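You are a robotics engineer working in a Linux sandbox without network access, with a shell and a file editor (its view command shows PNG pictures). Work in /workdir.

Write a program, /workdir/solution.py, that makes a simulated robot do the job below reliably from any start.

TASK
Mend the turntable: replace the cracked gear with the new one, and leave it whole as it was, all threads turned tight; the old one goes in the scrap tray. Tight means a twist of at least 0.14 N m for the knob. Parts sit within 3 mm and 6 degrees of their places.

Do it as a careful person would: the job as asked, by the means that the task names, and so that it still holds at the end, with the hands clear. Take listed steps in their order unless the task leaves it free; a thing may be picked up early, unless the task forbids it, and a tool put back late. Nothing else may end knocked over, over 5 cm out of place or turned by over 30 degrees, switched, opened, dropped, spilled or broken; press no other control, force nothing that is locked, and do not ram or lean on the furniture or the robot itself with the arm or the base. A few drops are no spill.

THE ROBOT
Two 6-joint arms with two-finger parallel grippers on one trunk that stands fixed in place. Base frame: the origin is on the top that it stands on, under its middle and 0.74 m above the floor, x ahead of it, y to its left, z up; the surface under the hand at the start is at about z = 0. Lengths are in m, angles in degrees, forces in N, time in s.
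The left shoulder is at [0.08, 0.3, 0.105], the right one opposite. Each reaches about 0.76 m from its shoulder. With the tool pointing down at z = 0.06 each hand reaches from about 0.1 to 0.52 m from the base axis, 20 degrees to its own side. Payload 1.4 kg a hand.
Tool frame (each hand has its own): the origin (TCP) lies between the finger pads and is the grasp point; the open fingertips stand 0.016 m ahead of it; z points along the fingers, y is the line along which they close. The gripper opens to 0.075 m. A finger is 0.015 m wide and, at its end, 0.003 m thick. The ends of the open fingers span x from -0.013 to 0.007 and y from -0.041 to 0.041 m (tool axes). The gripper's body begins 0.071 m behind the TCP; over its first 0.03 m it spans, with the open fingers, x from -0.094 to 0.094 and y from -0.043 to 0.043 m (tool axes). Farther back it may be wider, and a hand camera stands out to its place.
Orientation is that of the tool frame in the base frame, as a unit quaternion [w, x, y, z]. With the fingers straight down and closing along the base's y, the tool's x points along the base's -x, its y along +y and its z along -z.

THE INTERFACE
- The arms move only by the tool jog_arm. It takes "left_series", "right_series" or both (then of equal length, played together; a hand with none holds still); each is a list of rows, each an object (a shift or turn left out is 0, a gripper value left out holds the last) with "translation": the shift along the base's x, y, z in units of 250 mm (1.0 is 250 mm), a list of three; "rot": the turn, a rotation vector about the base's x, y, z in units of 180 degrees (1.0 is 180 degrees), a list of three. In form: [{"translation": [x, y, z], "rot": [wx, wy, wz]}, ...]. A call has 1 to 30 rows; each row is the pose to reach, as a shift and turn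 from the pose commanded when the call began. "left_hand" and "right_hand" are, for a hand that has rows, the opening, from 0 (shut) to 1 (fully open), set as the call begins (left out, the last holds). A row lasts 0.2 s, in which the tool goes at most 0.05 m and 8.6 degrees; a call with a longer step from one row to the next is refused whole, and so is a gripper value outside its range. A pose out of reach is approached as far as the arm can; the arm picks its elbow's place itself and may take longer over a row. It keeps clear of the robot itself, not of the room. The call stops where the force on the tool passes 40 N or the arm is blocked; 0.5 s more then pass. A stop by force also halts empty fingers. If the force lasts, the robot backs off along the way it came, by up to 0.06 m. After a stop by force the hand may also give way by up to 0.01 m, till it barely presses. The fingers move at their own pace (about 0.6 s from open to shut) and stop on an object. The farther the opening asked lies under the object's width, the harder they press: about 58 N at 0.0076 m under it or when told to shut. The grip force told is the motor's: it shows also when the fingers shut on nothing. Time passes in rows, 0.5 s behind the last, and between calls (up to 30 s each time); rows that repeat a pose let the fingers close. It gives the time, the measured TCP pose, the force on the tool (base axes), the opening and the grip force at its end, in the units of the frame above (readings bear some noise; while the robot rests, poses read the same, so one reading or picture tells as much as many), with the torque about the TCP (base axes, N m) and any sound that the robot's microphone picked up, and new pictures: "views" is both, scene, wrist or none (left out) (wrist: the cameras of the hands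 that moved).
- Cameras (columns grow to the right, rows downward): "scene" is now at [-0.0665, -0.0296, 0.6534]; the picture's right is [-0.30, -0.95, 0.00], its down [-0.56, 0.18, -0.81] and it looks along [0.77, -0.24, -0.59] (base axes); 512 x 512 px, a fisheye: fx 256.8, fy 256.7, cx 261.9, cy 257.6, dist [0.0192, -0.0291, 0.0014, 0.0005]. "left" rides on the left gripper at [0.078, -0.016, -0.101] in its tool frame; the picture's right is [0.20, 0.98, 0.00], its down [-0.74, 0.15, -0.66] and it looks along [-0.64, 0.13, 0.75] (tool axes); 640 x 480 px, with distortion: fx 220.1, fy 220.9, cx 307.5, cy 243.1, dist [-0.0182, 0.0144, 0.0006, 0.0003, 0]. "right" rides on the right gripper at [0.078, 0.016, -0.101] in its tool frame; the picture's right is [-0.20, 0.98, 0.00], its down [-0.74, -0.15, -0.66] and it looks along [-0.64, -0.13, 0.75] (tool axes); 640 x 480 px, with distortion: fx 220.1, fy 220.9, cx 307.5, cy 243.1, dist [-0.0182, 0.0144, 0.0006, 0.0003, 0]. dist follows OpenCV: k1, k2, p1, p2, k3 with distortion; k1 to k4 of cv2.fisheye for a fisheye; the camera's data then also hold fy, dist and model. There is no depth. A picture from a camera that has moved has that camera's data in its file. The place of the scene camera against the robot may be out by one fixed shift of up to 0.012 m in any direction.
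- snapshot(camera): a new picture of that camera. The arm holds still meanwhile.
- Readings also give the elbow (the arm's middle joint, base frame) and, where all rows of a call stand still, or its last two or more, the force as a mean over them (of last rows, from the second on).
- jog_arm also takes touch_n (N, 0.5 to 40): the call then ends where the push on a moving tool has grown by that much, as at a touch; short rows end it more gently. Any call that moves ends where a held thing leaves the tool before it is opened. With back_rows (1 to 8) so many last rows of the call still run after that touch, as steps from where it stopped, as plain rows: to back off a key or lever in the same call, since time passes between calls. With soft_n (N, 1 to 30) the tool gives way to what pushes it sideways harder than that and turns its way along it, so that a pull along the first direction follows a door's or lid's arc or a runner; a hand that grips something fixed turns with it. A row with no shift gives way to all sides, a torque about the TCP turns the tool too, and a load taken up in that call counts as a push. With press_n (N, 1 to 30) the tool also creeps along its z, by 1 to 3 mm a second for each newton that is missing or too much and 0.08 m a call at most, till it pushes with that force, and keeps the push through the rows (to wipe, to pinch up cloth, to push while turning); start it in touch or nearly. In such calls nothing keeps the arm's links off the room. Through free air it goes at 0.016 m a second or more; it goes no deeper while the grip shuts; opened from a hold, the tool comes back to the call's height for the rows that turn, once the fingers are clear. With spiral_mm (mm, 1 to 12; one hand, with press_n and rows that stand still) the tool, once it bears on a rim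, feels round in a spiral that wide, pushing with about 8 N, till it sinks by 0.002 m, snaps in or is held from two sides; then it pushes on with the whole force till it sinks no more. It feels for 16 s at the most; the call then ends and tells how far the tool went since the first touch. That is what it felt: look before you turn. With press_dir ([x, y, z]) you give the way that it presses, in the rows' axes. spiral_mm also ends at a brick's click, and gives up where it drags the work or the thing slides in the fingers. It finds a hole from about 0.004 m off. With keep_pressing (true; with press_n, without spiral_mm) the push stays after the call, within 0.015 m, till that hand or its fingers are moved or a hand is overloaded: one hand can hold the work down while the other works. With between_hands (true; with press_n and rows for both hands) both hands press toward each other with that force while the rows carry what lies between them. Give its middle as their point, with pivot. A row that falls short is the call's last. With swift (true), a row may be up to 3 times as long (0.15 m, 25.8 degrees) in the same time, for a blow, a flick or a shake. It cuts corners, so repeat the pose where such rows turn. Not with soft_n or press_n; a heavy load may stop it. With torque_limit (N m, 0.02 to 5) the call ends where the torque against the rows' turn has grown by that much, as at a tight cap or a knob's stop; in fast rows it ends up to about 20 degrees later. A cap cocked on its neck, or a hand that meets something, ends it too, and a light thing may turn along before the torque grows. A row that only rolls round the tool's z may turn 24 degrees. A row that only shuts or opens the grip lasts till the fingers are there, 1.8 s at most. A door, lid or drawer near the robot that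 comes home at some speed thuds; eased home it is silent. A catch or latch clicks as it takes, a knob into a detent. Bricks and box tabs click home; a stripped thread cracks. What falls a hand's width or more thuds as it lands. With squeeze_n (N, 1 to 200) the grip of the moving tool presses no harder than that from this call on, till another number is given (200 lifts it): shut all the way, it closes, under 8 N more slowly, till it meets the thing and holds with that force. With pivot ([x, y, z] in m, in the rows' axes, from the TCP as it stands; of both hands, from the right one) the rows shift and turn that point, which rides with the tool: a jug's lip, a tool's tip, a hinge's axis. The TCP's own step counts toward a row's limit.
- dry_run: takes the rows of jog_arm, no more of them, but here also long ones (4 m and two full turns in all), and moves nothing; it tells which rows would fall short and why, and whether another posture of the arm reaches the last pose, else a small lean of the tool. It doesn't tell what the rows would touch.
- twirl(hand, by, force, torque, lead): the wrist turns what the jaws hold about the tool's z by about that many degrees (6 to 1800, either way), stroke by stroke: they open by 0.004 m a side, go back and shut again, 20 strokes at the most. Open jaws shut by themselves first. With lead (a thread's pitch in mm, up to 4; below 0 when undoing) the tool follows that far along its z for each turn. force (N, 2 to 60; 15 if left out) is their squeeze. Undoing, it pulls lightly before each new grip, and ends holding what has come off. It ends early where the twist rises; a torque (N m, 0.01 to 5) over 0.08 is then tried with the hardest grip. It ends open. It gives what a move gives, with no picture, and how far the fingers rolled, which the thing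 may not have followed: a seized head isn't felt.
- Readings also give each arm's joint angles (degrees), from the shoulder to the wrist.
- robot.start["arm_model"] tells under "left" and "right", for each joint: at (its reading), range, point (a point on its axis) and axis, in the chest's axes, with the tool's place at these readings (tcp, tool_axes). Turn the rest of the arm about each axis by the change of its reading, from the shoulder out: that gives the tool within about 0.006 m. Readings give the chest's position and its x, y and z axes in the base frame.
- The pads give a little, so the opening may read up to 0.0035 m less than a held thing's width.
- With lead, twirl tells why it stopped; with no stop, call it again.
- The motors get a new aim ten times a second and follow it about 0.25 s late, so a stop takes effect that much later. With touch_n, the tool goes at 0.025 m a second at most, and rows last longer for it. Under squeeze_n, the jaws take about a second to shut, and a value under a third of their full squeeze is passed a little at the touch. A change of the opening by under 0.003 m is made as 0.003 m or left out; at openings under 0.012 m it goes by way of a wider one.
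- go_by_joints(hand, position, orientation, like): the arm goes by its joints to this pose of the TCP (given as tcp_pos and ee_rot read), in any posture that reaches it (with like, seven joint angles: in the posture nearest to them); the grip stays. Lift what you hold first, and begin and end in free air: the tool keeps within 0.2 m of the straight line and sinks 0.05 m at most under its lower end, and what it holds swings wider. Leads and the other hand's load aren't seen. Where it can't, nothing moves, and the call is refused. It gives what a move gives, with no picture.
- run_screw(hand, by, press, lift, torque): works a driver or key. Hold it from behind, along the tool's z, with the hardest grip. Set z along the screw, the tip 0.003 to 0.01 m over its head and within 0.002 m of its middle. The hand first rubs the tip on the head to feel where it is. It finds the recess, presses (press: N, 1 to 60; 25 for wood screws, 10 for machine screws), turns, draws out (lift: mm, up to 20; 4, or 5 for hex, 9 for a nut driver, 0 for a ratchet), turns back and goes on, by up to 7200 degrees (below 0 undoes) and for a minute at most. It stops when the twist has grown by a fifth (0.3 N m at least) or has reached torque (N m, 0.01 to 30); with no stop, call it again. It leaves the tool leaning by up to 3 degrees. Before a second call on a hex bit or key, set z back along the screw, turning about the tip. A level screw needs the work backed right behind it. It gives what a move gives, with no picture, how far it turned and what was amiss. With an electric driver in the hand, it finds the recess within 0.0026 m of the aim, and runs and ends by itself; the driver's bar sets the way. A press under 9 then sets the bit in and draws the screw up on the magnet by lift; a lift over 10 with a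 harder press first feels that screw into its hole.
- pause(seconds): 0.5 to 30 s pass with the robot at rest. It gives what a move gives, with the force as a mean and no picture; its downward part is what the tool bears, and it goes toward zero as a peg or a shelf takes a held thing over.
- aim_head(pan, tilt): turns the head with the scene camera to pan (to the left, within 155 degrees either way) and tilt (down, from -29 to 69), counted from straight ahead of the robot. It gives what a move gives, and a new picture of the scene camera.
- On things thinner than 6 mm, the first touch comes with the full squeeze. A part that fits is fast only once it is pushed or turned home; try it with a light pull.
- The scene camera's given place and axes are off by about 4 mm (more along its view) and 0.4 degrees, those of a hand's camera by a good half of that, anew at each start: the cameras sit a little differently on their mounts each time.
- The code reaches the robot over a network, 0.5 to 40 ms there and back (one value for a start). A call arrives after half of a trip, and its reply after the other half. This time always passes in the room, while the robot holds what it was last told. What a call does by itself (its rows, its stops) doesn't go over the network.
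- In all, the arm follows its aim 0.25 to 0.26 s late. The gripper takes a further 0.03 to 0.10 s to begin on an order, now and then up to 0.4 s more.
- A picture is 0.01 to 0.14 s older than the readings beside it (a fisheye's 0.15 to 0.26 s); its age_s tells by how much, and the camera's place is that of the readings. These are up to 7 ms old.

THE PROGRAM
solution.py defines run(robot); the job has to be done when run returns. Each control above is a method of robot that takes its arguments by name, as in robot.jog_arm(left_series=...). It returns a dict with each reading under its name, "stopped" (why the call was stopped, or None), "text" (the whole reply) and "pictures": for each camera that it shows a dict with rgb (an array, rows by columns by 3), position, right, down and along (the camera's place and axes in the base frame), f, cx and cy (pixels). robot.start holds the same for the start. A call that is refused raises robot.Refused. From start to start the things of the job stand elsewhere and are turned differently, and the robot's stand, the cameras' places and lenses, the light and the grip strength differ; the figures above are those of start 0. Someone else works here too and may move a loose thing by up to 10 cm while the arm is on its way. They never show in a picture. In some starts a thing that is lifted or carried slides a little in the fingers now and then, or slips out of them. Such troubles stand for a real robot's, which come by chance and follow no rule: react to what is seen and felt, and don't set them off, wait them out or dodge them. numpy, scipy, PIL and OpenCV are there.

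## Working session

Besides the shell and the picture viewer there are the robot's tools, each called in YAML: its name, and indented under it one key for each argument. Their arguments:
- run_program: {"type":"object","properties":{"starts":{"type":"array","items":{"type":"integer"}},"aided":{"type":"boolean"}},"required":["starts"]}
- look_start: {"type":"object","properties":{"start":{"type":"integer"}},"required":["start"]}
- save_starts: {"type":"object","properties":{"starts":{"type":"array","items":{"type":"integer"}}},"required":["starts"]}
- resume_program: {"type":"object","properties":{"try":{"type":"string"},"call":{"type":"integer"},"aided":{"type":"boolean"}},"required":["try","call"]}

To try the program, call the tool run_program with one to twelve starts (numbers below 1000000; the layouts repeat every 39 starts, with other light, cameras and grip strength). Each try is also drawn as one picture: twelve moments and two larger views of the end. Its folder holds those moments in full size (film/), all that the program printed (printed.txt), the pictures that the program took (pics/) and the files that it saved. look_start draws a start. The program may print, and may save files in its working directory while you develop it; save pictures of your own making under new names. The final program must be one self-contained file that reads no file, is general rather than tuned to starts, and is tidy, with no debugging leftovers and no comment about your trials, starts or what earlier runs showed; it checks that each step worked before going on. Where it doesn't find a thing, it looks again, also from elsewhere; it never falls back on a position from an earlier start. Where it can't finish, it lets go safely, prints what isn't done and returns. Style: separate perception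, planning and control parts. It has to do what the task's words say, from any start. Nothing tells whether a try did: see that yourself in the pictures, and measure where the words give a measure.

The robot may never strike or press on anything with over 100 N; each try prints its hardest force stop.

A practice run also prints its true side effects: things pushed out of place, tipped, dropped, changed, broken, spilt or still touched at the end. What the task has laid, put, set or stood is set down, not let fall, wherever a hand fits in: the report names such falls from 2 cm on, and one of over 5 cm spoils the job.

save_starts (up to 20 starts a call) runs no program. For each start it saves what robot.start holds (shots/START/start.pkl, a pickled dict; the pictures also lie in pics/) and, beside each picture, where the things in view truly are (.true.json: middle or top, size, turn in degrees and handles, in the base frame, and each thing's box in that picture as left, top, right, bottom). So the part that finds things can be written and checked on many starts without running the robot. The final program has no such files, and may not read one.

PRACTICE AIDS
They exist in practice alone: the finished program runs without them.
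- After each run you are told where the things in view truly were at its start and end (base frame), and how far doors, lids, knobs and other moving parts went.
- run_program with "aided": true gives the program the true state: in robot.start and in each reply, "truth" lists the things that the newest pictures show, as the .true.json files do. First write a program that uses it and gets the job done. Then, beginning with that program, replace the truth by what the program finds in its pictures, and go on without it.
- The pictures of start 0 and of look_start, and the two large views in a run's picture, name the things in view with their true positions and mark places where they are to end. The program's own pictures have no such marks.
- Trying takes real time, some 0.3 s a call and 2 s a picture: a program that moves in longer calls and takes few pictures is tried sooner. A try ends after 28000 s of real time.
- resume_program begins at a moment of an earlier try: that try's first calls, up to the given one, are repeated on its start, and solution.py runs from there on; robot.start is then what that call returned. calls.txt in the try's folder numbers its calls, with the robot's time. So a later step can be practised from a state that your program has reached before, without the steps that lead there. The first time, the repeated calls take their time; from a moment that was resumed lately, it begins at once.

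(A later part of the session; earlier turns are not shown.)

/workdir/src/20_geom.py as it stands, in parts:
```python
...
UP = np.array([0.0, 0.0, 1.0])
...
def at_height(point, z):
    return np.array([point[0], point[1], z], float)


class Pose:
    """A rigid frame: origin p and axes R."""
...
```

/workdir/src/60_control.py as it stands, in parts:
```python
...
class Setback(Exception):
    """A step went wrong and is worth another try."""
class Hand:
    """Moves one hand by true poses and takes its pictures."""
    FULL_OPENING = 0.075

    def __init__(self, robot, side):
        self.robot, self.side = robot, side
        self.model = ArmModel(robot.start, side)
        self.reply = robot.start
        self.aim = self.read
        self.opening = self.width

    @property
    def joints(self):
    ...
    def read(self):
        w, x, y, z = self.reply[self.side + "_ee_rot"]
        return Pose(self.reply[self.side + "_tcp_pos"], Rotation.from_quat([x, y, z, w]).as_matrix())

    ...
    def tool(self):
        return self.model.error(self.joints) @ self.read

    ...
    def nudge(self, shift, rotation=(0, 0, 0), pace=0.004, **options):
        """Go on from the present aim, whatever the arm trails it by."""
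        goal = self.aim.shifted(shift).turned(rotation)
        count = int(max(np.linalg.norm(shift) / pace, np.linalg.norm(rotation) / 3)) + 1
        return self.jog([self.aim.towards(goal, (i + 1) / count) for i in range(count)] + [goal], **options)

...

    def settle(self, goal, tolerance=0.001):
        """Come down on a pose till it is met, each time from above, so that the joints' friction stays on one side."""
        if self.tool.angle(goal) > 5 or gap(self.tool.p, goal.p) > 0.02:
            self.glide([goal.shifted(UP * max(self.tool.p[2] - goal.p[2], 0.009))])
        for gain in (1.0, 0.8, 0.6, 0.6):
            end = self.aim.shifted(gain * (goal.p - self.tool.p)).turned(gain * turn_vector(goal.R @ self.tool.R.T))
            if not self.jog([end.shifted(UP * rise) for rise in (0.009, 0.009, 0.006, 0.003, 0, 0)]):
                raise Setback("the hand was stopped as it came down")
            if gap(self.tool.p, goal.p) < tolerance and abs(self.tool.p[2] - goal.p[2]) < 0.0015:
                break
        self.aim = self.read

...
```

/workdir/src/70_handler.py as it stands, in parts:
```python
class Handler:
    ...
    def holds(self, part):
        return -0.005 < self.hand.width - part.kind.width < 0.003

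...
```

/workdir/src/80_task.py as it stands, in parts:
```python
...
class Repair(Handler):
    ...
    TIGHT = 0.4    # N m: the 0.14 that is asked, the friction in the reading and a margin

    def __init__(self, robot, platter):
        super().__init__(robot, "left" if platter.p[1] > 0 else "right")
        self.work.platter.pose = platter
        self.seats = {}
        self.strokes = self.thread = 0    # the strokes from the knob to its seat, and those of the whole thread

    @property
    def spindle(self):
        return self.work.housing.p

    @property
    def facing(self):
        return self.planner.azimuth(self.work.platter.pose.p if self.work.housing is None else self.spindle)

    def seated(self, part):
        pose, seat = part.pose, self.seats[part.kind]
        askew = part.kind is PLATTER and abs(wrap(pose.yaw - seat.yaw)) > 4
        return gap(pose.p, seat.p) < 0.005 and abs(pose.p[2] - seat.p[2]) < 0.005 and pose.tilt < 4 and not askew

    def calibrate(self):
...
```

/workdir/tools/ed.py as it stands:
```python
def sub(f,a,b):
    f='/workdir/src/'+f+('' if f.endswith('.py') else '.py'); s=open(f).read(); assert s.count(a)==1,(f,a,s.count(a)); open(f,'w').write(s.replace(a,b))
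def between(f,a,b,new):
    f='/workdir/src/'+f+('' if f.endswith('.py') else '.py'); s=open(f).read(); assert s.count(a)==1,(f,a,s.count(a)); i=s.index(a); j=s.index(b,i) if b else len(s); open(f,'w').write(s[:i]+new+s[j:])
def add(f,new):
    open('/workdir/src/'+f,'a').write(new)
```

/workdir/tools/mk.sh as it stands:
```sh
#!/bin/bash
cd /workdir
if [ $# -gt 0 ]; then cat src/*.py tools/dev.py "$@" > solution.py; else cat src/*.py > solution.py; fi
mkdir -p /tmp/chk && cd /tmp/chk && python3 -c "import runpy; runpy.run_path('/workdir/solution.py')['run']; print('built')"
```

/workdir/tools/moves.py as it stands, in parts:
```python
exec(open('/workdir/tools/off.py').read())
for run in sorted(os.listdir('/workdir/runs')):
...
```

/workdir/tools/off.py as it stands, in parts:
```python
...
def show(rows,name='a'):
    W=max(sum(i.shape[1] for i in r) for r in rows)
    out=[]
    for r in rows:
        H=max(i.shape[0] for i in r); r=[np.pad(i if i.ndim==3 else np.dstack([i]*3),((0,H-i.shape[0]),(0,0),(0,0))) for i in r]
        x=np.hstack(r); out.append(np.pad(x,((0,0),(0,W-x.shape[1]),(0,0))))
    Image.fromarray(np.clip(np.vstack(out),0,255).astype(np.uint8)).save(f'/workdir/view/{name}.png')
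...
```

View /workdir/view/a.png

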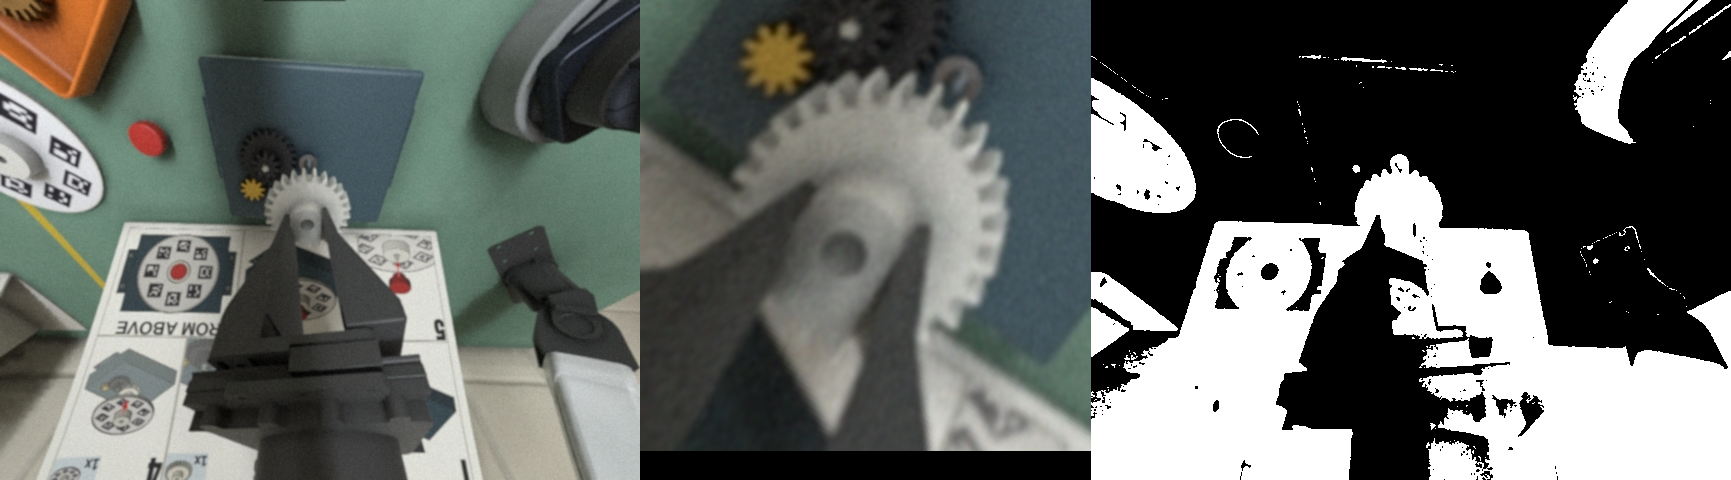

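```bash
cd /workdir && python3 - <<'E'
exec(open('tools/ed.py').read())
sub('60_control','''    @property
    def lift(self):''','''    @property
    def squeeze(self):
        return self.reply[self.side + "_gripper_force"]

    @property
    def lift(self):''')
sub('60_control','''    def settle(self, goal, tolerance=0.001):''','''    def ease_off(self):
        """Rise by small steps till the tool bears on nothing; tells whether it did bear on something."""
        bore = self.lift > self.BEARING
        for _ in range(8):
            if self.lift > self.BEARING:
                self.nudge(UP * 0.001)
        return bore

    def settle(self, goal, tolerance=0.001):''')
sub('60_control','''                raise Setback("the hand was stopped as it came down")
''','''                raise Setback("the hand was stopped as it came down")
            if self.ease_off():
                goal = Pose(at_height(goal.p, self.tool.p[2] + 0.001), goal.R)
''')
sub('60_control','''    FULL_OPENING = 0.075
''','''    FULL_OPENING = 0.075
    BEARING = 6    # N: more than friction alone shows in a slow descent
''')
sub('70_handler','''        return -0.005 < self.hand.width - part.kind.width < 0.003''','''        return self.hand.squeeze > 10 and -0.005 < self.hand.width - part.kind.width < 0.003''')
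E
grep -hE 'w (1[89]|2[0-9]|3[89])\.[0-9] ' runs/028_*/dev.txt | sed -E 's/.* w ([0-9.]+) ([-0-9.]+).*/\1 \2/' | awk '{printf "%d %d\n",$1,int($2/10)*10}' | sort -n | uniq -c | tr '\n' ';'; grep -n "set_fingers(0)\|holds(" src/*.py; python3 tools/lint.py; tools/mk.sh tools/x6.py
```

```text
      3 19 40;     49 19 50;      7 20 40;    114 20 50;      1 27 40;     56 27 50;     91 28 40;   1156 28 50;     55 38 0;     19 38 40;    135 38 50;      1 39 40;     15 39 50;src/70_handler.py:140:    def holds(self, part):
src/70_handler.py:144:        self.hand.set_fingers(0)
src/70_handler.py:145:        if not self.holds(part):
src/70_handler.py:163:        if not self.holds(part):
undefined set() set()
unused [] []
long [] lines 1593
built
```

```bash
cd /workdir && ls runs/034_start134/pics | grep png | tr '\n' ' '
```

```text
000_left.png 000_right.png 000_scene.png 001_scene.png 002_scene.png 003_right.png 005_right.png 008_right.png 012_right.png 015_right.png 019_right.png 022_right.png 023_scene.png 027_right.png 029_right.png 129_right.png 130_scene.png 133_right.png 140_right.png 144_right.png 146_right.png 151_right.png 152_scene.png 155_right.png 162_right.png 166_right.png 168_right.png 174_right.png 175_scene.png 178_right.png 181_right.png 188_right.png 192_right.png 194_right.png 201_right.png 208_right.png 212_right.png 215_right.png 217_right.png 227_right.png 229_right.png 236_right.png 247_right.png 251_right.png 253_right.png 261_right.png 330_right.png 
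```

```bash
cd /workdir && cat > /tmp/a.py <<'E'
exec(open('/workdir/tools/off.py').read())
d='/workdir/runs/034_start134/pics/'
N=(208,215,217,227,229,236,247,330)
ims=[np.array(Image.open(d+f'{n}_right.png').convert('RGB'))[0:340,130:490] for n in N]
ims=[cv2.putText(np.ascontiguousarray(im),str(n),(5,20),0,0.6,(255,255,0),2) for im,n in zip(ims,N)]
show([ims[:4],ims[4:]])
E
python3 /tmp/a.py
```

```text
(no output)
```

View /workdir/view/a.png

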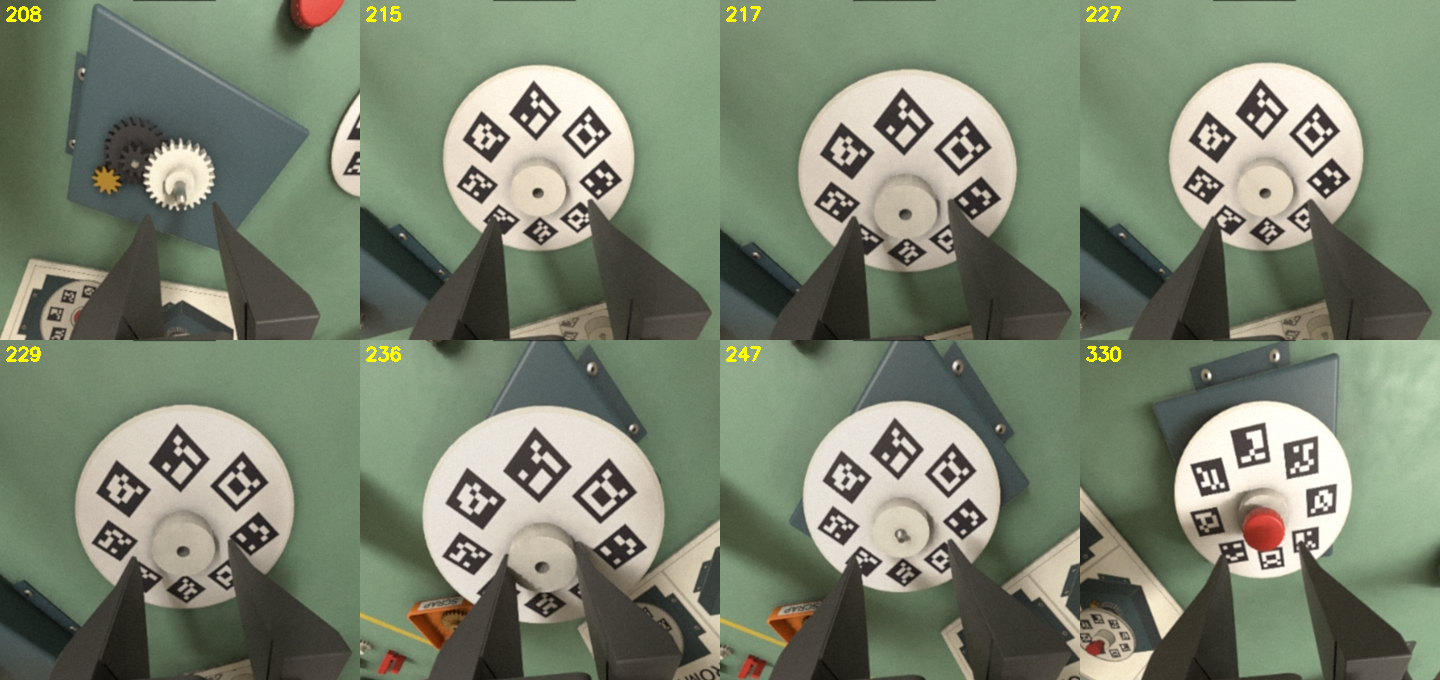

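run_program:
  starts: [140,101,141,142,143,144,145,146,147,148,149,150]
  aided: true

```text
start 140: the program ran to its end; ended at 401 s after 287 calls; force stops 0; side effects: none; picture: runs/039_start140/film.png
truly, at the start (base frame, m): new gear middle [0.16, -0.189, 0.01], turned -113.0 degrees; marker platter middle [0.277, -0.1, 0.077], turned -90.0 degrees; knob middle [0.277, -0.1, 0.098], turned -90.0 degrees; scrap tray top [0.243, -0.378, 0.004], turned 86.0 degrees; scrap tray middle [0.243, -0.378, 0.014], turned 86.0 degrees; rubber pad middle [0.367, -0.535, 0.012], turned -75.0 degrees; toothed rack middle [0.282, -0.576, 0.017], turned -85.0 degrees; leaflet middle [0.545, -0.004, 0.133], turned -88.0 degrees; pinion middle [0.217, -0.54, 0.009], turned 0.0 degrees; gripper finger middle [0.377, -0.615, 0.043], turned -100.0 degrees; servo middle [0.215, -0.62, 0.025], turned -78.0 degrees
truly, at the end (base frame, m): idler wheel middle [0.277, -0.136, 0.047], turned -91.0 degrees; marker platter middle [0.277, -0.1, 0.077], turned -90.0 degrees; knob middle [0.277, -0.1, 0.098], turned 34.0 degrees; cracked gear middle [0.242, -0.384, 0.014], turned -153.0 degrees; scrap tray top [0.243, -0.378, 0.004], turned 86.0 degrees; scrap tray middle [0.243, -0.378, 0.014], turned 86.0 degrees; rubber pad middle [0.367, -0.535, 0.012], turned -75.0 degrees; pinion middle [0.217, -0.54, 0.009], turned 0.0 degrees; toothed rack middle [0.282, -0.576, 0.017], turned -85.0 degrees; leaflet middle [0.545, -0.004, 0.133], turned -88.0 degrees; gripper finger middle [0.377, -0.615, 0.043], turned -100.0 degrees; servo middle [0.215, -0.62, 0.025], turned -78.0 degrees
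The turntable is mended.

start 101: the program ran to its end; ended at 388 s after 283 calls; force stops 0; side effects: none; picture: runs/039_start101/film.png
truly, at the start (base frame, m): new gear middle [0.16, -0.189, 0.01], turned -113.0 degrees; marker platter middle [0.277, -0.1, 0.077], turned -90.0 degrees; knob middle [0.277, -0.1, 0.098], turned -90.0 degrees; scrap tray top [0.243, -0.378, 0.004], turned 86.0 degrees; scrap tray middle [0.243, -0.378, 0.014], turned 86.0 degrees; rubber pad middle [0.367, -0.535, 0.012], turned -75.0 degrees; toothed rack middle [0.282, -0.576, 0.017], turned -85.0 degrees; leaflet middle [0.545, -0.004, 0.133], turned -88.0 degrees; pinion middle [0.217, -0.54, 0.009], turned 0.0 degrees; gripper finger middle [0.377, -0.615, 0.043], turned -100.0 degrees; servo middle [0.215, -0.62, 0.025], turned -78.0 degrees
truly, at the end (base frame, m): idler wheel middle [0.277, -0.136, 0.047], turned -90.0 degrees; marker platter middle [0.277, -0.1, 0.077], turned -90.0 degrees; knob middle [0.277, -0.1, 0.098], turned 51.0 degrees; cracked gear middle [0.245, -0.38, 0.014], turned -152.0 degrees; scrap tray top [0.243, -0.378, 0.004], turned 86.0 degrees; scrap tray middle [0.243, -0.378, 0.014], turned 86.0 degrees; rubber pad middle [0.367, -0.535, 0.012], turned -75.0 degrees; pinion middle [0.217, -0.54, 0.009], turned 0.0 degrees; toothed rack middle [0.282, -0.576, 0.017], turned -85.0 degrees; leaflet middle [0.545, -0.004, 0.133], turned -88.0 degrees; gripper finger middle [0.377, -0.615, 0.043], turned -100.0 degrees; servo middle [0.215, -0.62, 0.025], turned -78.0 degrees
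The turntable is mended.

start 141: the program ran to its end; ended at 396 s after 283 calls; force stops 0; side effects: none; picture: runs/039_start141/film.png
truly, at the start (base frame, m): new gear middle [0.268, -0.218, 0.011], turned -3.0 degrees; marker platter middle [0.277, -0.1, 0.077], turned -90.0 degrees; knob middle [0.277, -0.1, 0.098], turned -90.0 degrees; scrap tray top [0.345, -0.377, 0.004], turned 169.0 degrees; scrap tray middle [0.345, -0.377, 0.014], turned 169.0 degrees; rubber pad middle [0.367, -0.535, 0.012], turned -75.0 degrees; toothed rack middle [0.282, -0.576, 0.017], turned -85.0 degrees; pinion middle [0.217, -0.54, 0.009], turned 0.0 degrees; leaflet middle [0.559, 0.008, 0.133], turned -74.0 degrees; gripper finger middle [0.377, -0.615, 0.043], turned -100.0 degrees; servo middle [0.215, -0.62, 0.025], turned -78.0 degrees
truly, at the end (base frame, m): idler wheel middle [0.277, -0.136, 0.047], turned -90.0 degrees; marker platter middle [0.277, -0.1, 0.077], turned -90.0 degrees; knob middle [0.277, -0.1, 0.098], turned 52.0 degrees; cracked gear middle [0.342, -0.382, 0.014], turned -134.0 degrees; scrap tray top [0.345, -0.377, 0.004], turned 169.0 degrees; scrap tray middle [0.345, -0.377, 0.014], turned 169.0 degrees; rubber pad middle [0.367, -0.535, 0.012], turned -75.0 degrees; pinion middle [0.217, -0.54, 0.009], turned 0.0 degrees; toothed rack middle [0.282, -0.576, 0.017], turned -85.0 degrees; leaflet middle [0.559, 0.008, 0.133], turned -74.0 degrees; gripper finger middle [0.377, -0.615, 0.043], turned -100.0 degrees; servo middle [0.215, -0.62, 0.025], turned -78.0 degrees
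The turntable is mended.

start 142: the program ran to its end; ended at 400 s after 289 calls; force stops 0; side effects: none; picture: runs/039_start142/film.png
truly, at the start (base frame, m): new gear middle [0.356, -0.398, 0.01], turned 77.0 degrees; marker platter middle [0.267, -0.158, 0.077], turned -45.0 degrees; knob middle [0.267, -0.158, 0.098], turned -45.0 degrees; scrap tray top [0.478, -0.338, 0.004], turned -4.0 degrees; scrap tray middle [0.478, -0.338, 0.014], turned -4.0 degrees; leaflet middle [0.479, -0.021, 0.133], turned -47.0 degrees; pinion middle [0.535, -0.511, 0.009], turned 45.0 degrees; rubber pad middle [0.638, -0.402, 0.012], turned -30.0 degrees; servo middle [0.591, -0.569, 0.025], turned -33.0 degrees
truly, at the end (base frame, m): marker platter middle [0.266, -0.158, 0.077], turned -46.0 degrees; knob middle [0.267, -0.158, 0.098], turned 102.0 degrees; cracked gear middle [0.474, -0.337, 0.014], turned -85.0 degrees; scrap tray top [0.478, -0.338, 0.004], turned -4.0 degrees; scrap tray middle [0.478, -0.338, 0.014], turned -4.0 degrees; leaflet middle [0.479, -0.021, 0.133], turned -47.0 degrees; rubber pad middle [0.638, -0.402, 0.012], turned -30.0 degrees; servo middle [0.591, -0.569, 0.025], turned -33.0 degrees
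The turntable is mended.

start 143: the program ran to its end; ended at 402 s after 288 calls; force stops 0; side effects: none; picture: runs/039_start143/film.png
truly, at the start (base frame, m): new gear middle [0.307, -0.342, 0.01], turned -88.0 degrees; marker platter middle [0.267, -0.158, 0.077], turned -45.0 degrees; knob middle [0.267, -0.158, 0.098], turned -45.0 degrees; scrap tray top [0.456, -0.21, 0.004], turned -69.0 degrees; scrap tray middle [0.456, -0.21, 0.014], turned -69.0 degrees; pinion middle [0.535, -0.511, 0.009], turned 45.0 degrees; rubber pad middle [0.638, -0.402, 0.012], turned -30.0 degrees; leaflet middle [0.487, 0.064, 0.133], turned -48.0 degrees; servo middle [0.591, -0.569, 0.025], turned -33.0 degrees
truly, at the end (base frame, m): marker platter middle [0.266, -0.158, 0.077], turned -46.0 degrees; knob middle [0.267, -0.158, 0.098], turned 91.0 degrees; cracked gear middle [0.459, -0.209, 0.014], turned -82.0 degrees; scrap tray top [0.456, -0.21, 0.004], turned -69.0 degrees; scrap tray middle [0.456, -0.21, 0.014], turned -69.0 degrees; leaflet middle [0.487, 0.064, 0.133], turned -48.0 degrees; pinion middle [0.535, -0.511, 0.009], turned 45.0 degrees; rubber pad middle [0.638, -0.402, 0.012], turned -30.0 degrees; servo middle [0.591, -0.569, 0.025], turned -33.0 degrees
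The turntable is mended.

start 144: the program ran to its end; ended at 401 s after 293 calls; force stops 0; side effects: none; picture: runs/039_start144/film.png
truly, at the start (base frame, m): new gear middle [0.149, -0.195, 0.01], turned -15.0 degrees; marker platter middle [0.277, -0.1, 0.077], turned -90.0 degrees; knob middle [0.277, -0.1, 0.098], turned -90.0 degrees; scrap tray top [0.299, -0.307, 0.004], turned 7.0 degrees; scrap tray middle [0.299, -0.307, 0.014], turned 7.0 degrees; leaflet middle [0.548, -0.216, 0.133], turned -107.0 degrees; rubber pad middle [0.367, -0.535, 0.012], turned -75.0 degrees; toothed rack middle [0.282, -0.576, 0.017], turned -85.0 degrees; pinion middle [0.217, -0.54, 0.009], turned 0.0 degrees; gripper finger middle [0.377, -0.615, 0.043], turned -100.0 degrees; servo middle [0.215, -0.62, 0.025], turned -78.0 degrees
truly, at the end (base frame, m): idler wheel middle [0.277, -0.136, 0.047], turned -90.0 degrees; marker platter middle [0.277, -0.1, 0.077], turned -90.0 degrees; knob middle [0.277, -0.1, 0.098], turned -107.0 degrees; cracked gear middle [0.296, -0.309, 0.014], turned -135.0 degrees; scrap tray top [0.299, -0.307, 0.004], turned 7.0 degrees; scrap tray middle [0.299, -0.307, 0.014], turned 7.0 degrees; leaflet middle [0.548, -0.216, 0.133], turned -107.0 degrees; rubber pad middle [0.367, -0.535, 0.012], turned -75.0 degrees; pinion middle [0.217, -0.54, 0.009], turned 0.0 degrees; toothed rack middle [0.282, -0.576, 0.017], turned -85.0 degrees; gripper finger middle [0.377, -0.615, 0.043], turned -100.0 degrees; servo middle [0.215, -0.62, 0.025], turned -78.0 degrees
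The turntable is mended.

start 145: the program ran to its end; ended at 389 s after 282 calls; force stops 0; side effects: none; picture: runs/039_start145/film.png
truly, at the start (base frame, m): new gear middle [0.166, -0.176, 0.01], turned 152.0 degrees; marker platter middle [0.277, -0.1, 0.077], turned -90.0 degrees; knob middle [0.277, -0.1, 0.098], turned -90.0 degrees; scrap tray top [0.255, -0.298, 0.004], turned -90.0 degrees; scrap tray middle [0.255, -0.298, 0.014], turned -90.0 degrees; leaflet middle [0.597, -0.198, 0.133], turned -83.0 degrees; rubber pad middle [0.367, -0.535, 0.012], turned -75.0 degrees; toothed rack middle [0.282, -0.576, 0.017], turned -85.0 degrees; pinion middle [0.217, -0.54, 0.009], turned 0.0 degrees; gripper finger middle [0.377, -0.615, 0.043], turned -100.0 degrees; servo middle [0.215, -0.62, 0.025], turned -78.0 degrees
truly, at the end (base frame, m): idler wheel middle [0.277, -0.136, 0.047], turned -90.0 degrees; marker platter middle [0.277, -0.1, 0.077], turned -90.0 degrees; knob middle [0.277, -0.1, 0.098], turned 52.0 degrees; cracked gear middle [0.255, -0.298, 0.014], turned -131.0 degrees; scrap tray top [0.255, -0.298, 0.004], turned -90.0 degrees; scrap tray middle [0.255, -0.298, 0.014], turned -90.0 degrees; rubber pad middle [0.367, -0.535, 0.012], turned -75.0 degrees; pinion middle [0.217, -0.54, 0.009], turned 0.0 degrees; toothed rack middle [0.282, -0.576, 0.017], turned -85.0 degrees; leaflet middle [0.597, -0.198, 0.133], turned -83.0 degrees; gripper finger middle [0.377, -0.615, 0.043], turned -100.0 degrees; servo middle [0.215, -0.62, 0.025], turned -78.0 degrees
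The turntable is mended.

start 146: the program ran to its end; ended at 391 s after 279 calls; force stops 0; side effects: none; picture: runs/039_start146/film.png
truly, at the start (base frame, m): new gear middle [0.317, -0.344, 0.01], turned 146.0 degrees; marker platter middle [0.267, -0.158, 0.077], turned -45.0 degrees; knob middle [0.267, -0.158, 0.098], turned -45.0 degrees; scrap tray top [0.464, -0.318, 0.004], turned 10.0 degrees; scrap tray middle [0.464, -0.318, 0.014], turned 10.0 degrees; pinion middle [0.535, -0.511, 0.009], turned 45.0 degrees; rubber pad middle [0.638, -0.402, 0.012], turned -30.0 degrees; leaflet middle [0.44, 0.034, 0.133], turned -55.0 degrees; servo middle [0.591, -0.569, 0.025], turned -33.0 degrees; gripper finger middle [0.701, -0.451, 0.043], turned -55.0 degrees
truly, at the end (base frame, m): marker platter middle [0.266, -0.158, 0.077], turned -45.0 degrees; knob middle [0.267, -0.158, 0.098], turned 95.0 degrees; cracked gear middle [0.476, -0.317, 0.014], turned -84.0 degrees; scrap tray top [0.464, -0.318, 0.004], turned 10.0 degrees; scrap tray middle [0.464, -0.318, 0.014], turned 10.0 degrees; leaflet middle [0.44, 0.034, 0.133], turned -55.0 degrees; pinion middle [0.535, -0.511, 0.009], turned 45.0 degrees; rubber pad middle [0.638, -0.402, 0.012], turned -30.0 degrees; servo middle [0.591, -0.569, 0.025], turned -33.0 degrees
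The turntable is mended.

start 147: the program ran to its end; ended at 387 s after 281 calls; force stops 0; side effects: none; picture: runs/039_start147/film.png
truly, at the start (base frame, m): new gear middle [0.253, 0.204, 0.01], turned 25.0 degrees; marker platter middle [0.277, 0.4, 0.077], turned -90.0 degrees; knob middle [0.277, 0.4, 0.098], turned -90.0 degrees; scrap tray top [0.393, 0.166, 0.004], turned -111.0 degrees; slotted cover middle [0.392, -0.28, 0.004], turned -88.0 degrees; leaflet middle [0.596, -0.28, 0.133], turned -90.0 degrees; gripper finger middle [0.377, -0.115, 0.043], turned -100.0 degrees; toothed rack middle [0.302, -0.484, 0.017], turned 95.0 degrees; servo middle [0.215, -0.12, 0.025], turned -78.0 degrees; rubber pad middle [0.367, -0.035, 0.012], turned -75.0 degrees; toothed rack middle [0.282, -0.076, 0.017], turned -85.0 degrees; leaflet middle [0.49, 0.488, 0.133], turned -90.0 degrees; pinion middle [0.217, -0.04, 0.009], turned 0.0 degrees
truly, at the end (base frame, m): marker platter middle [0.277, 0.4, 0.077], turned -90.0 degrees; knob middle [0.277, 0.4, 0.098], turned 59.0 degrees; cracked gear middle [0.395, 0.168, 0.014], turned -134.0 degrees; scrap tray top [0.393, 0.166, 0.004], turned -111.0 degrees; slotted cover middle [0.392, -0.28, 0.004], turned -88.0 degrees; leaflet middle [0.596, -0.28, 0.133], turned -90.0 degrees; gripper finger middle [0.377, -0.115, 0.043], turned -100.0 degrees; scrap tray middle [0.393, 0.166, 0.014], turned -111.0 degrees; toothed rack middle [0.302, -0.484, 0.017], turned 95.0 degrees; leaflet middle [0.49, 0.488, 0.133], turned -90.0 degrees; servo middle [0.215, -0.12, 0.025], turned -78.0 degrees; rubber pad middle [0.367, -0.035, 0.012], turned -75.0 degrees; toothed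 rack middle [0.282, -0.076, 0.017], turned -85.0 degrees; pinion middle [0.217, -0.04, 0.009], turned 0.0 degrees
The turntable is mended.

start 148: the program ran to its end; ended at 395 s after 278 calls; force stops 0; side effects: none; picture: runs/039_start148/film.png
truly, at the start (base frame, m): new gear middle [0.149, -0.197, 0.01], turned -117.0 degrees; marker platter middle [0.196, -0.087, 0.077], turned -45.0 degrees; knob middle [0.196, -0.087, 0.098], turned -45.0 degrees; scrap tray top [0.264, -0.304, 0.004], turned 88.0 degrees; scrap tray middle [0.264, -0.304, 0.014], turned 88.0 degrees; leaflet middle [0.357, 0.035, 0.133], turned -44.0 degrees; pinion middle [0.465, -0.441, 0.009], turned 45.0 degrees; rubber pad middle [0.567, -0.331, 0.012], turned -30.0 degrees; toothed rack middle [0.536, -0.42, 0.017], turned -40.0 degrees; servo middle [0.52, -0.499, 0.025], turned -33.0 degrees; gripper finger middle [0.631, -0.38, 0.043], turned -55.0 degrees; slotted cover middle [0.758, -0.486, 0.004], turned -43.0 degrees
truly, at the end (base frame, m): idler wheel middle [0.222, -0.112, 0.047], turned -45.0 degrees; marker platter middle [0.196, -0.087, 0.077], turned -46.0 degrees; knob middle [0.196, -0.087, 0.098], turned 108.0 degrees; cracked gear middle [0.267, -0.303, 0.014], turned -177.0 degrees; scrap tray top [0.264, -0.304, 0.004], turned 88.0 degrees; scrap tray middle [0.264, -0.304, 0.014], turned 88.0 degrees; leaflet middle [0.357, 0.035, 0.133], turned -44.0 degrees; toothed rack middle [0.536, -0.42, 0.017], turned -40.0 degrees; rubber pad middle [0.567, -0.331, 0.012], turned -30.0 degrees; gripper finger middle [0.631, -0.38, 0.043], turned -55.0 degrees
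The turntable is mended.

start 149: the program ran to its end; ended at 435 s after 1264 calls; force stops 0; side effects: none; picture: runs/039_start149/film.png
truly, at the start (base frame, m): new gear middle [0.141, 0.238, 0.01], turned 2.0 degrees; marker platter middle [0.277, 0.4, 0.077], turned -90.0 degrees; knob middle [0.277, 0.4, 0.098], turned -90.0 degrees; scrap tray top [0.329, 0.214, 0.004], turned -88.0 degrees; slotted cover middle [0.392, -0.28, 0.004], turned -88.0 degrees; scrap tray middle [0.329, 0.214, 0.014], turned -88.0 degrees; leaflet middle [0.596, -0.28, 0.133], turned -90.0 degrees; gripper finger middle [0.377, -0.115, 0.043], turned -100.0 degrees; toothed rack middle [0.302, -0.484, 0.017], turned 95.0 degrees; servo middle [0.215, -0.12, 0.025], turned -78.0 degrees; leaflet middle [0.484, 0.512, 0.133], turned -90.0 degrees; rubber pad middle [0.367, -0.035, 0.012], turned -75.0 degrees; toothed rack middle [0.282, -0.076, 0.017], turned -85.0 degrees; pinion middle [0.217, -0.04, 0.009], turned 0.0 degrees
truly, at the end (base frame, m): idler wheel middle [0.277, 0.364, 0.047], turned -90.0 degrees; new gear middle [0.119, 0.285, 0.01], turned -5.0 degrees; marker platter middle [0.101, 0.528, 0.011], turned -18.0 degrees; cracked gear middle [0.329, 0.211, 0.014], turned 180.0 degrees; scrap tray top [0.329, 0.214, 0.004], turned -88.0 degrees; slotted cover middle [0.392, -0.28, 0.004], turned -88.0 degrees; scrap tray middle [0.329, 0.214, 0.014], turned -88.0 degrees; leaflet middle [0.596, -0.28, 0.133], turned -90.0 degrees; gripper finger middle [0.377, -0.115, 0.043], turned -100.0 degrees; toothed rack middle [0.302, -0.484, 0.017], turned 95.0 degrees; leaflet middle [0.484, 0.512, 0.133], turned -90.0 degrees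; servo middle [0.215, -0.12, 0.025], turned -78.0 degrees; rubber pad middle [0.367, -0.035, 0.012], turned -75.0 degrees; toothed rack middle [0.282, -0.076, 0.017], turned -85.0 degrees; pinion middle [0.217, -0.04, 0.009], turned 0.0 degrees
Trouble at 'fit the new gear': the new gear was not found at rest within reach.
Trouble at 'fit the new gear': the new gear was not found at rest within reach.
Trouble at 'fit the new gear': the new gear was not found at rest within reach.
Trouble at 'fit the new gear': the new gear was not found at rest within reach.
Trouble at 'fit the new gear': the new gear was not found at rest within reach.
Trouble at 'fit the new gear': the new gear was not found at rest within reach.
Not done: fit the new gear, fit the platter, screw the knob on tight, check the turntable.

start 150: the program ran to its end; ended at 390 s after 283 calls; force stops 0; side effects: none; picture: runs/039_start150/film.png
truly, at the start (base frame, m): new gear middle [0.144, -0.157, 0.01], turned -138.0 degrees; marker platter middle [0.277, -0.1, 0.077], turned -90.0 degrees; knob middle [0.277, -0.1, 0.098], turned -90.0 degrees; scrap tray top [0.333, -0.268, 0.004], turned -68.0 degrees; scrap tray middle [0.333, -0.268, 0.014], turned -68.0 degrees; leaflet middle [0.56, -0.195, 0.133], turned -86.0 degrees; rubber pad middle [0.367, -0.535, 0.012], turned -75.0 degrees; toothed rack middle [0.282, -0.576, 0.017], turned -85.0 degrees; pinion middle [0.217, -0.54, 0.009], turned 0.0 degrees; gripper finger middle [0.377, -0.615, 0.043], turned -100.0 degrees; servo middle [0.215, -0.62, 0.025], turned -78.0 degrees
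truly, at the end (base frame, m): idler wheel middle [0.277, -0.136, 0.047], turned -90.0 degrees; marker platter middle [0.277, -0.1, 0.077], turned -91.0 degrees; knob middle [0.277, -0.1, 0.098], turned 17.0 degrees; cracked gear middle [0.342, -0.269, 0.014], turned -127.0 degrees; scrap tray top [0.333, -0.268, 0.004], turned -68.0 degrees; scrap tray middle [0.333, -0.268, 0.014], turned -68.0 degrees; leaflet middle [0.56, -0.195, 0.133], turned -86.0 degrees; rubber pad middle [0.367, -0.535, 0.012], turned -75.0 degrees; pinion middle [0.217, -0.54, 0.009], turned 0.0 degrees; toothed rack middle [0.282, -0.576, 0.017], turned -85.0 degrees; gripper finger middle [0.377, -0.615, 0.043], turned -100.0 degrees; servo middle [0.215, -0.62, 0.025], turned -78.0 degrees
The turntable is mended.
```

```bash
cd /workdir && cat tools/rep.sh; grep -n -A14 '>> STEP fit the new gear' runs/039_start149/dev.txt | head -60 | cut -c1-190; grep 'dry_run' runs/039_start149/dev.txt | sed -E 's/^ +#[0-9]+ //' | cut -c1-60 | sed -E 's/[0-9.]+/N/g' | sort | uniq -c | sort -rn | head -5
```

```text
#!/bin/bash
# short report of a batch: tools/rep.sh 024
cd /workdir/runs
for d in $(ls -d $1_* | sort -V); do echo "== $d: $(tail -1 $d/printed.txt | cut -c1-100) | taps $(grep -c 'series=10 \[' $d/dev.txt) dry $(grep -c dry_run $d/dev.txt) touch8 $(grep -c 'touch_n=8' $d/dev.txt) $(grep -oE '(sound|heard|left the tool)[^;]{0,30}' $d/dev.txt | sort | uniq -c | tr '\n' ' ')"; grep -E 'SETBACK' $d/dev.txt | cut -c1-120 | uniq -f3 -c | head -8; done
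167:>> STEP fit the new gear 163 207s
168->> CHECKPOINT 163 6
169-  #164 207.6s series=1 hand=0.507 [334.5 209.5 71.5 | -38.5 -1.2 3.1] F [2.4, -1.4, -1.1] Mz 0.05 w 38.4 0.0
170-  #165 dry_run left hand would fall short: row 7, 8, 9, 10 (row 7: the arm would meet the robot's body; short by 0.008 m and 0.0 degrees; no clear posture reaches the last pose from here
171-  #166 dry_run left hand would fall short: row 9, 10, 11 (row 9: the arm would meet the robot's body; short by 0.024 m and 0.0 degrees; no clear posture reaches the last pose from here; 
172-  #167 dry_run left hand would fall short: row 9, 10 (row 9: the arm would meet the robot's body; short by 0.03 m and 0.0 degrees; no clear posture reaches the last pose from here; it do
173-  #168 dry_run left hand would fall short: row 9, 10 (row 9: the arm would meet the robot's body; short by 0.03 m and 0.0 degrees; no clear posture reaches the last pose from here; it do
174-  #169 dry_run left hand would fall short: row 8, 9, 10 (row 8: the arm would meet the robot's body; short by 0.007 m and 1.0 degrees; no clear posture reaches the last pose from here; i
175-  #170 dry_run left hand would fall short: row 8, 9, 10 (row 8: the arm would meet the robot's body; short by 0.023 m and 3.0 degrees; no clear posture reaches the last pose from here; i
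176-  #171 dry_run left hand would fall short: row 9, 10, 11 (row 9: the arm would meet the robot's body; short by 0.017 m and 0.0 degrees; no clear posture reaches the last pose from here; 
177-  #172 dry_run left hand would fall short: row 9, 10 (row 9: the arm would meet the robot's body; short by 0.022 m and 0.0 degrees; no clear posture reaches the last pose from here; it d
178-  #173 dry_run left hand would fall short: row 9, 10 (row 9: the arm would meet the robot's body; short by 0.023 m and 0.0 degrees; no clear posture reaches the last pose from here; it d
179-  #174 dry_run left hand would fall short: row 9, 10 (row 9: the arm would meet the robot's body; short by 0.029 m and 0.0 degrees; no clear posture reaches the last pose from here; it d
180-  #175 dry_run left hand would fall short: row 8, 9, 10 (row 8: the arm would meet the robot's body; short by 0.019 m and 1.0 degrees; no clear posture reaches the last pose from here; i
181-  #176 dry_run left hand would fall short: row 10, 11 (row 10: the arm would meet the robot's body; short by 0.021 m and 0.0 degrees; no clear posture reaches the last pose from here; it
--
376:>> STEP fit the new gear 381 248s
377->> CHECKPOINT 381 6
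378-  #382 249.2s series=1 hand=0.507 [155.1 72.9 147.6 | -72.8 -0.4 2.3] F [-2.4, 4.5, -2.5] Mz 0.01 w 38.4 0.1
379-  #383 dry_run left hand would fall short: row 7, 8, 9, 10 (row 7: the arm would meet the robot's body; short by 0.012 m and 3.0 degrees; no clear posture reaches the last pose from here
380-  #384 dry_run left hand would fall short: row 10, 11 (row 10: the arm would meet the robot's body; short by 0.031 m and 1.0 degrees; no clear posture reaches the last pose from here)
381-  #385 dry_run left hand would fall short: row 11, 12 (row 11: the arm would meet the robot's body; short by 0.023 m and 1.0 degrees; no clear posture reaches the last pose from here)
382-  #386 dry_run left hand would fall short: row 11, 12 (row 11: the arm would meet the robot's body; short by 0.031 m and 1.0 degrees; no clear posture reaches the last pose from here)
383-  #387 dry_run left hand would fall short: row 11, 12 (row 11: the arm would meet the robot's body; short by 0.032 m and 1.0 degrees; no clear posture reaches the last pose from here)
384-  #388 dry_run left hand would fall short: row 6, 7, 8, 9, 10 (row 6: the arm would meet the robot's body; short by 0.005 m and 1.0 degrees; no clear posture reaches the last pose from h
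385-  #389 dry_run left hand would fall short: row 9, 10, 11 (row 9: the arm would meet the robot's body; short by 0.003 m and 0.0 degrees; no clear posture reaches the last pose from here)
386-  #390 dry_run left hand would fall short: row 10, 11, 12 (row 10: the arm would meet the robot's body; short by 0.004 m and 0.0 degrees; no clear posture reaches the last pose from here
387-  #391 dry_run left hand would fall short: row 11, 12 (row 11: the arm would meet the robot's body; short by 0.052 m and 0.0 degrees; no clear posture reaches the last pose from here)
388-  #392 dry_run left hand would fall short: row 11, 12 (row 11: the arm would meet the robot's body; short by 0.046 m and 0.0 degrees; no clear posture reaches the last pose from here)
389-  #393 dry_run left hand would fall short: row 7, 8, 9, 10 (row 7: the arm would meet the robot's body; short by 0.019 m and 6.0 degrees; no clear posture reaches the last pose from here
390-  #394 dry_run left hand would fall short: row 10, 11 (row 10: the arm would meet the robot's body; short by 0.032 m and 0.0 degrees; no clear posture reaches the last pose from here; it
--
543:>> STEP fit the new gear 557 285s
544->> CHECKPOINT 557 6
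545-  #558 285.8s series=1 hand=0.507 [155.2 73.2 148.1 | -72.6 -0.7 2.4] F [-2.6, 4.4, -3.5] Mz 0.07 w 38.4 0.1
546-  #559 dry_run left hand would fall short: row 7, 8, 9, 10 (row 7: the arm would meet the robot's body; short by 0.012 m and 3.0 degrees; no clear posture reaches the last pose from here
547-  #560 dry_run left hand would fall short: row 10, 11 (row 10: the arm would meet the robot's body; short by 0.031 m and 1.0 degrees; no clear posture reaches the last pose from here)
548-  #561 dry_run left hand would fall short: row 11, 12 (row 11: the arm would meet the robot's body; short by 0.023 m and 1.0 degrees; no clear posture reaches the last pose from here)
549-  #562 dry_run left hand would fall short: row 11, 12 (row 11: the arm would meet the robot's body; short by 0.031 m and 1.0 degrees; no clear posture reaches the last pose from here)
550-  #563 dry_run left hand would fall short: row 11, 12 (row 11: the arm would meet the robot's body; short by 0.03 m and 1.0 degrees; no clear posture reaches the last pose from here)
551-  #564 dry_run left hand would fall short: row 6, 7, 8, 9, 10 (row 6: the arm would meet the robot's body; short by 0.005 m and 1.0 degrees; no clear posture reaches the last pose from h
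552-  #565 dry_run left hand would fall short: row 9, 10, 11 (row 9: the arm would meet the robot's body; short by 0.003 m and 0.0 degrees; no clear posture reaches the last pose from here)
553-  #566 dry_run left hand would fall short: row 10, 11, 12 (row 10: the arm would meet the robot's body; short by 0.004 m and 0.0 degrees; no clear posture reaches the last pose from here
554-  #567 dry_run left hand would fall short: row 11, 12 (row 11: the arm would meet the robot's body; short by 0.052 m and 0.0 degrees; no clear posture reaches the last pose from here)
555-  #568 dry_run left hand would fall short: row 11, 12 (row 11: the arm would meet the robot's body; short by 0.046 m and 0.0 degrees; no clear posture reaches the last pose from here)
556-  #569 dry_run left hand would fall short: row 7, 8, 9, 10 (row 7: the arm would meet the robot's body; short by 0.019 m and 6.0 degrees; no clear posture reaches the last pose from here
557-  #570 dry_run left hand would fall short: row 10, 11 (row 10: the arm would meet the robot's body; short by 0.032 m and 0.0 degrees; no clear posture reaches the last pose from here; it
--
710:>> STEP fit the new gear 733 321s
711->> CHECKPOINT 733 6
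712-  #734 322.3s series=1 hand=0.507 [156.5 72.8 148.0 | -72.2 -0.7 2.2] F [-2.5, 2.8, -3.9] Mz 0.02 w 38.4 0.2
713-  #735 dry_run left hand would fall short: row 7, 8, 9, 10 (row 7: the arm would meet the robot's body; short by 0.012 m and 3.0 degrees; no clear posture reaches the last pose from here
714-  #736 dry_run left hand would fall short: row 10, 11 (row 10: the arm would meet the robot's body; short by 0.031 m and 1.0 degrees; no clear posture reaches the last pose from here)
715-  #737 dry_run left hand would fall short: row 11, 12 (row 11: the arm would meet the robot's body; short by 0.023 m and 1.0 degrees; no clear posture reaches the last pose from here)
716-  #738 dry_run left hand would fall short: row 11, 12 (row 11: the arm would meet the robot's body; short by 0.025 m and 1.0 degrees; no clear posture reaches the last pose from here)
717-  #739 dry_run left hand would fall short: row 11, 12 (row 11: the arm would meet the robot's body; short by 0.03 m and 1.0 degrees; no clear posture reaches the last pose from here)
718-  #740 dry_run left hand would fall short: row 6, 7, 8, 9, 10 (row 6: the arm would meet the robot's body; short by 0.005 m and 1.0 degrees; no clear posture reaches the last pose from h
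719-  #741 dry_run left hand would fall short: row 9, 10, 11 (row 9: the arm would meet the robot's body; short by 0.003 m and 0.0 degrees; no clear posture reaches the last pose from here)
720-  #742 dry_run left hand would fall short: row 10, 11, 12 (row 10: the arm would meet the robot's body; short by 0.004 m and 0.0 degrees; no clear posture reaches the last pose from here
721-  #743 dry_run left hand would fall short: row 11, 12 (row 11: the arm would meet the robot's body; short by 0.046 m and 0.0 degrees; no clear posture reaches the last pose from here)
    343 dry_run left hand would fall short: row N, N (row N: the 
    258 dry_run left hand would fall short: row N, N (row N: the ar
     75 dry_run left hand would fall short: row N, N, N (row N: 
     58 dry_run left hand would fall short: row N, N, N (row N: the
     50 dry_run left hand would fall short: row N (row N: the arm 
```

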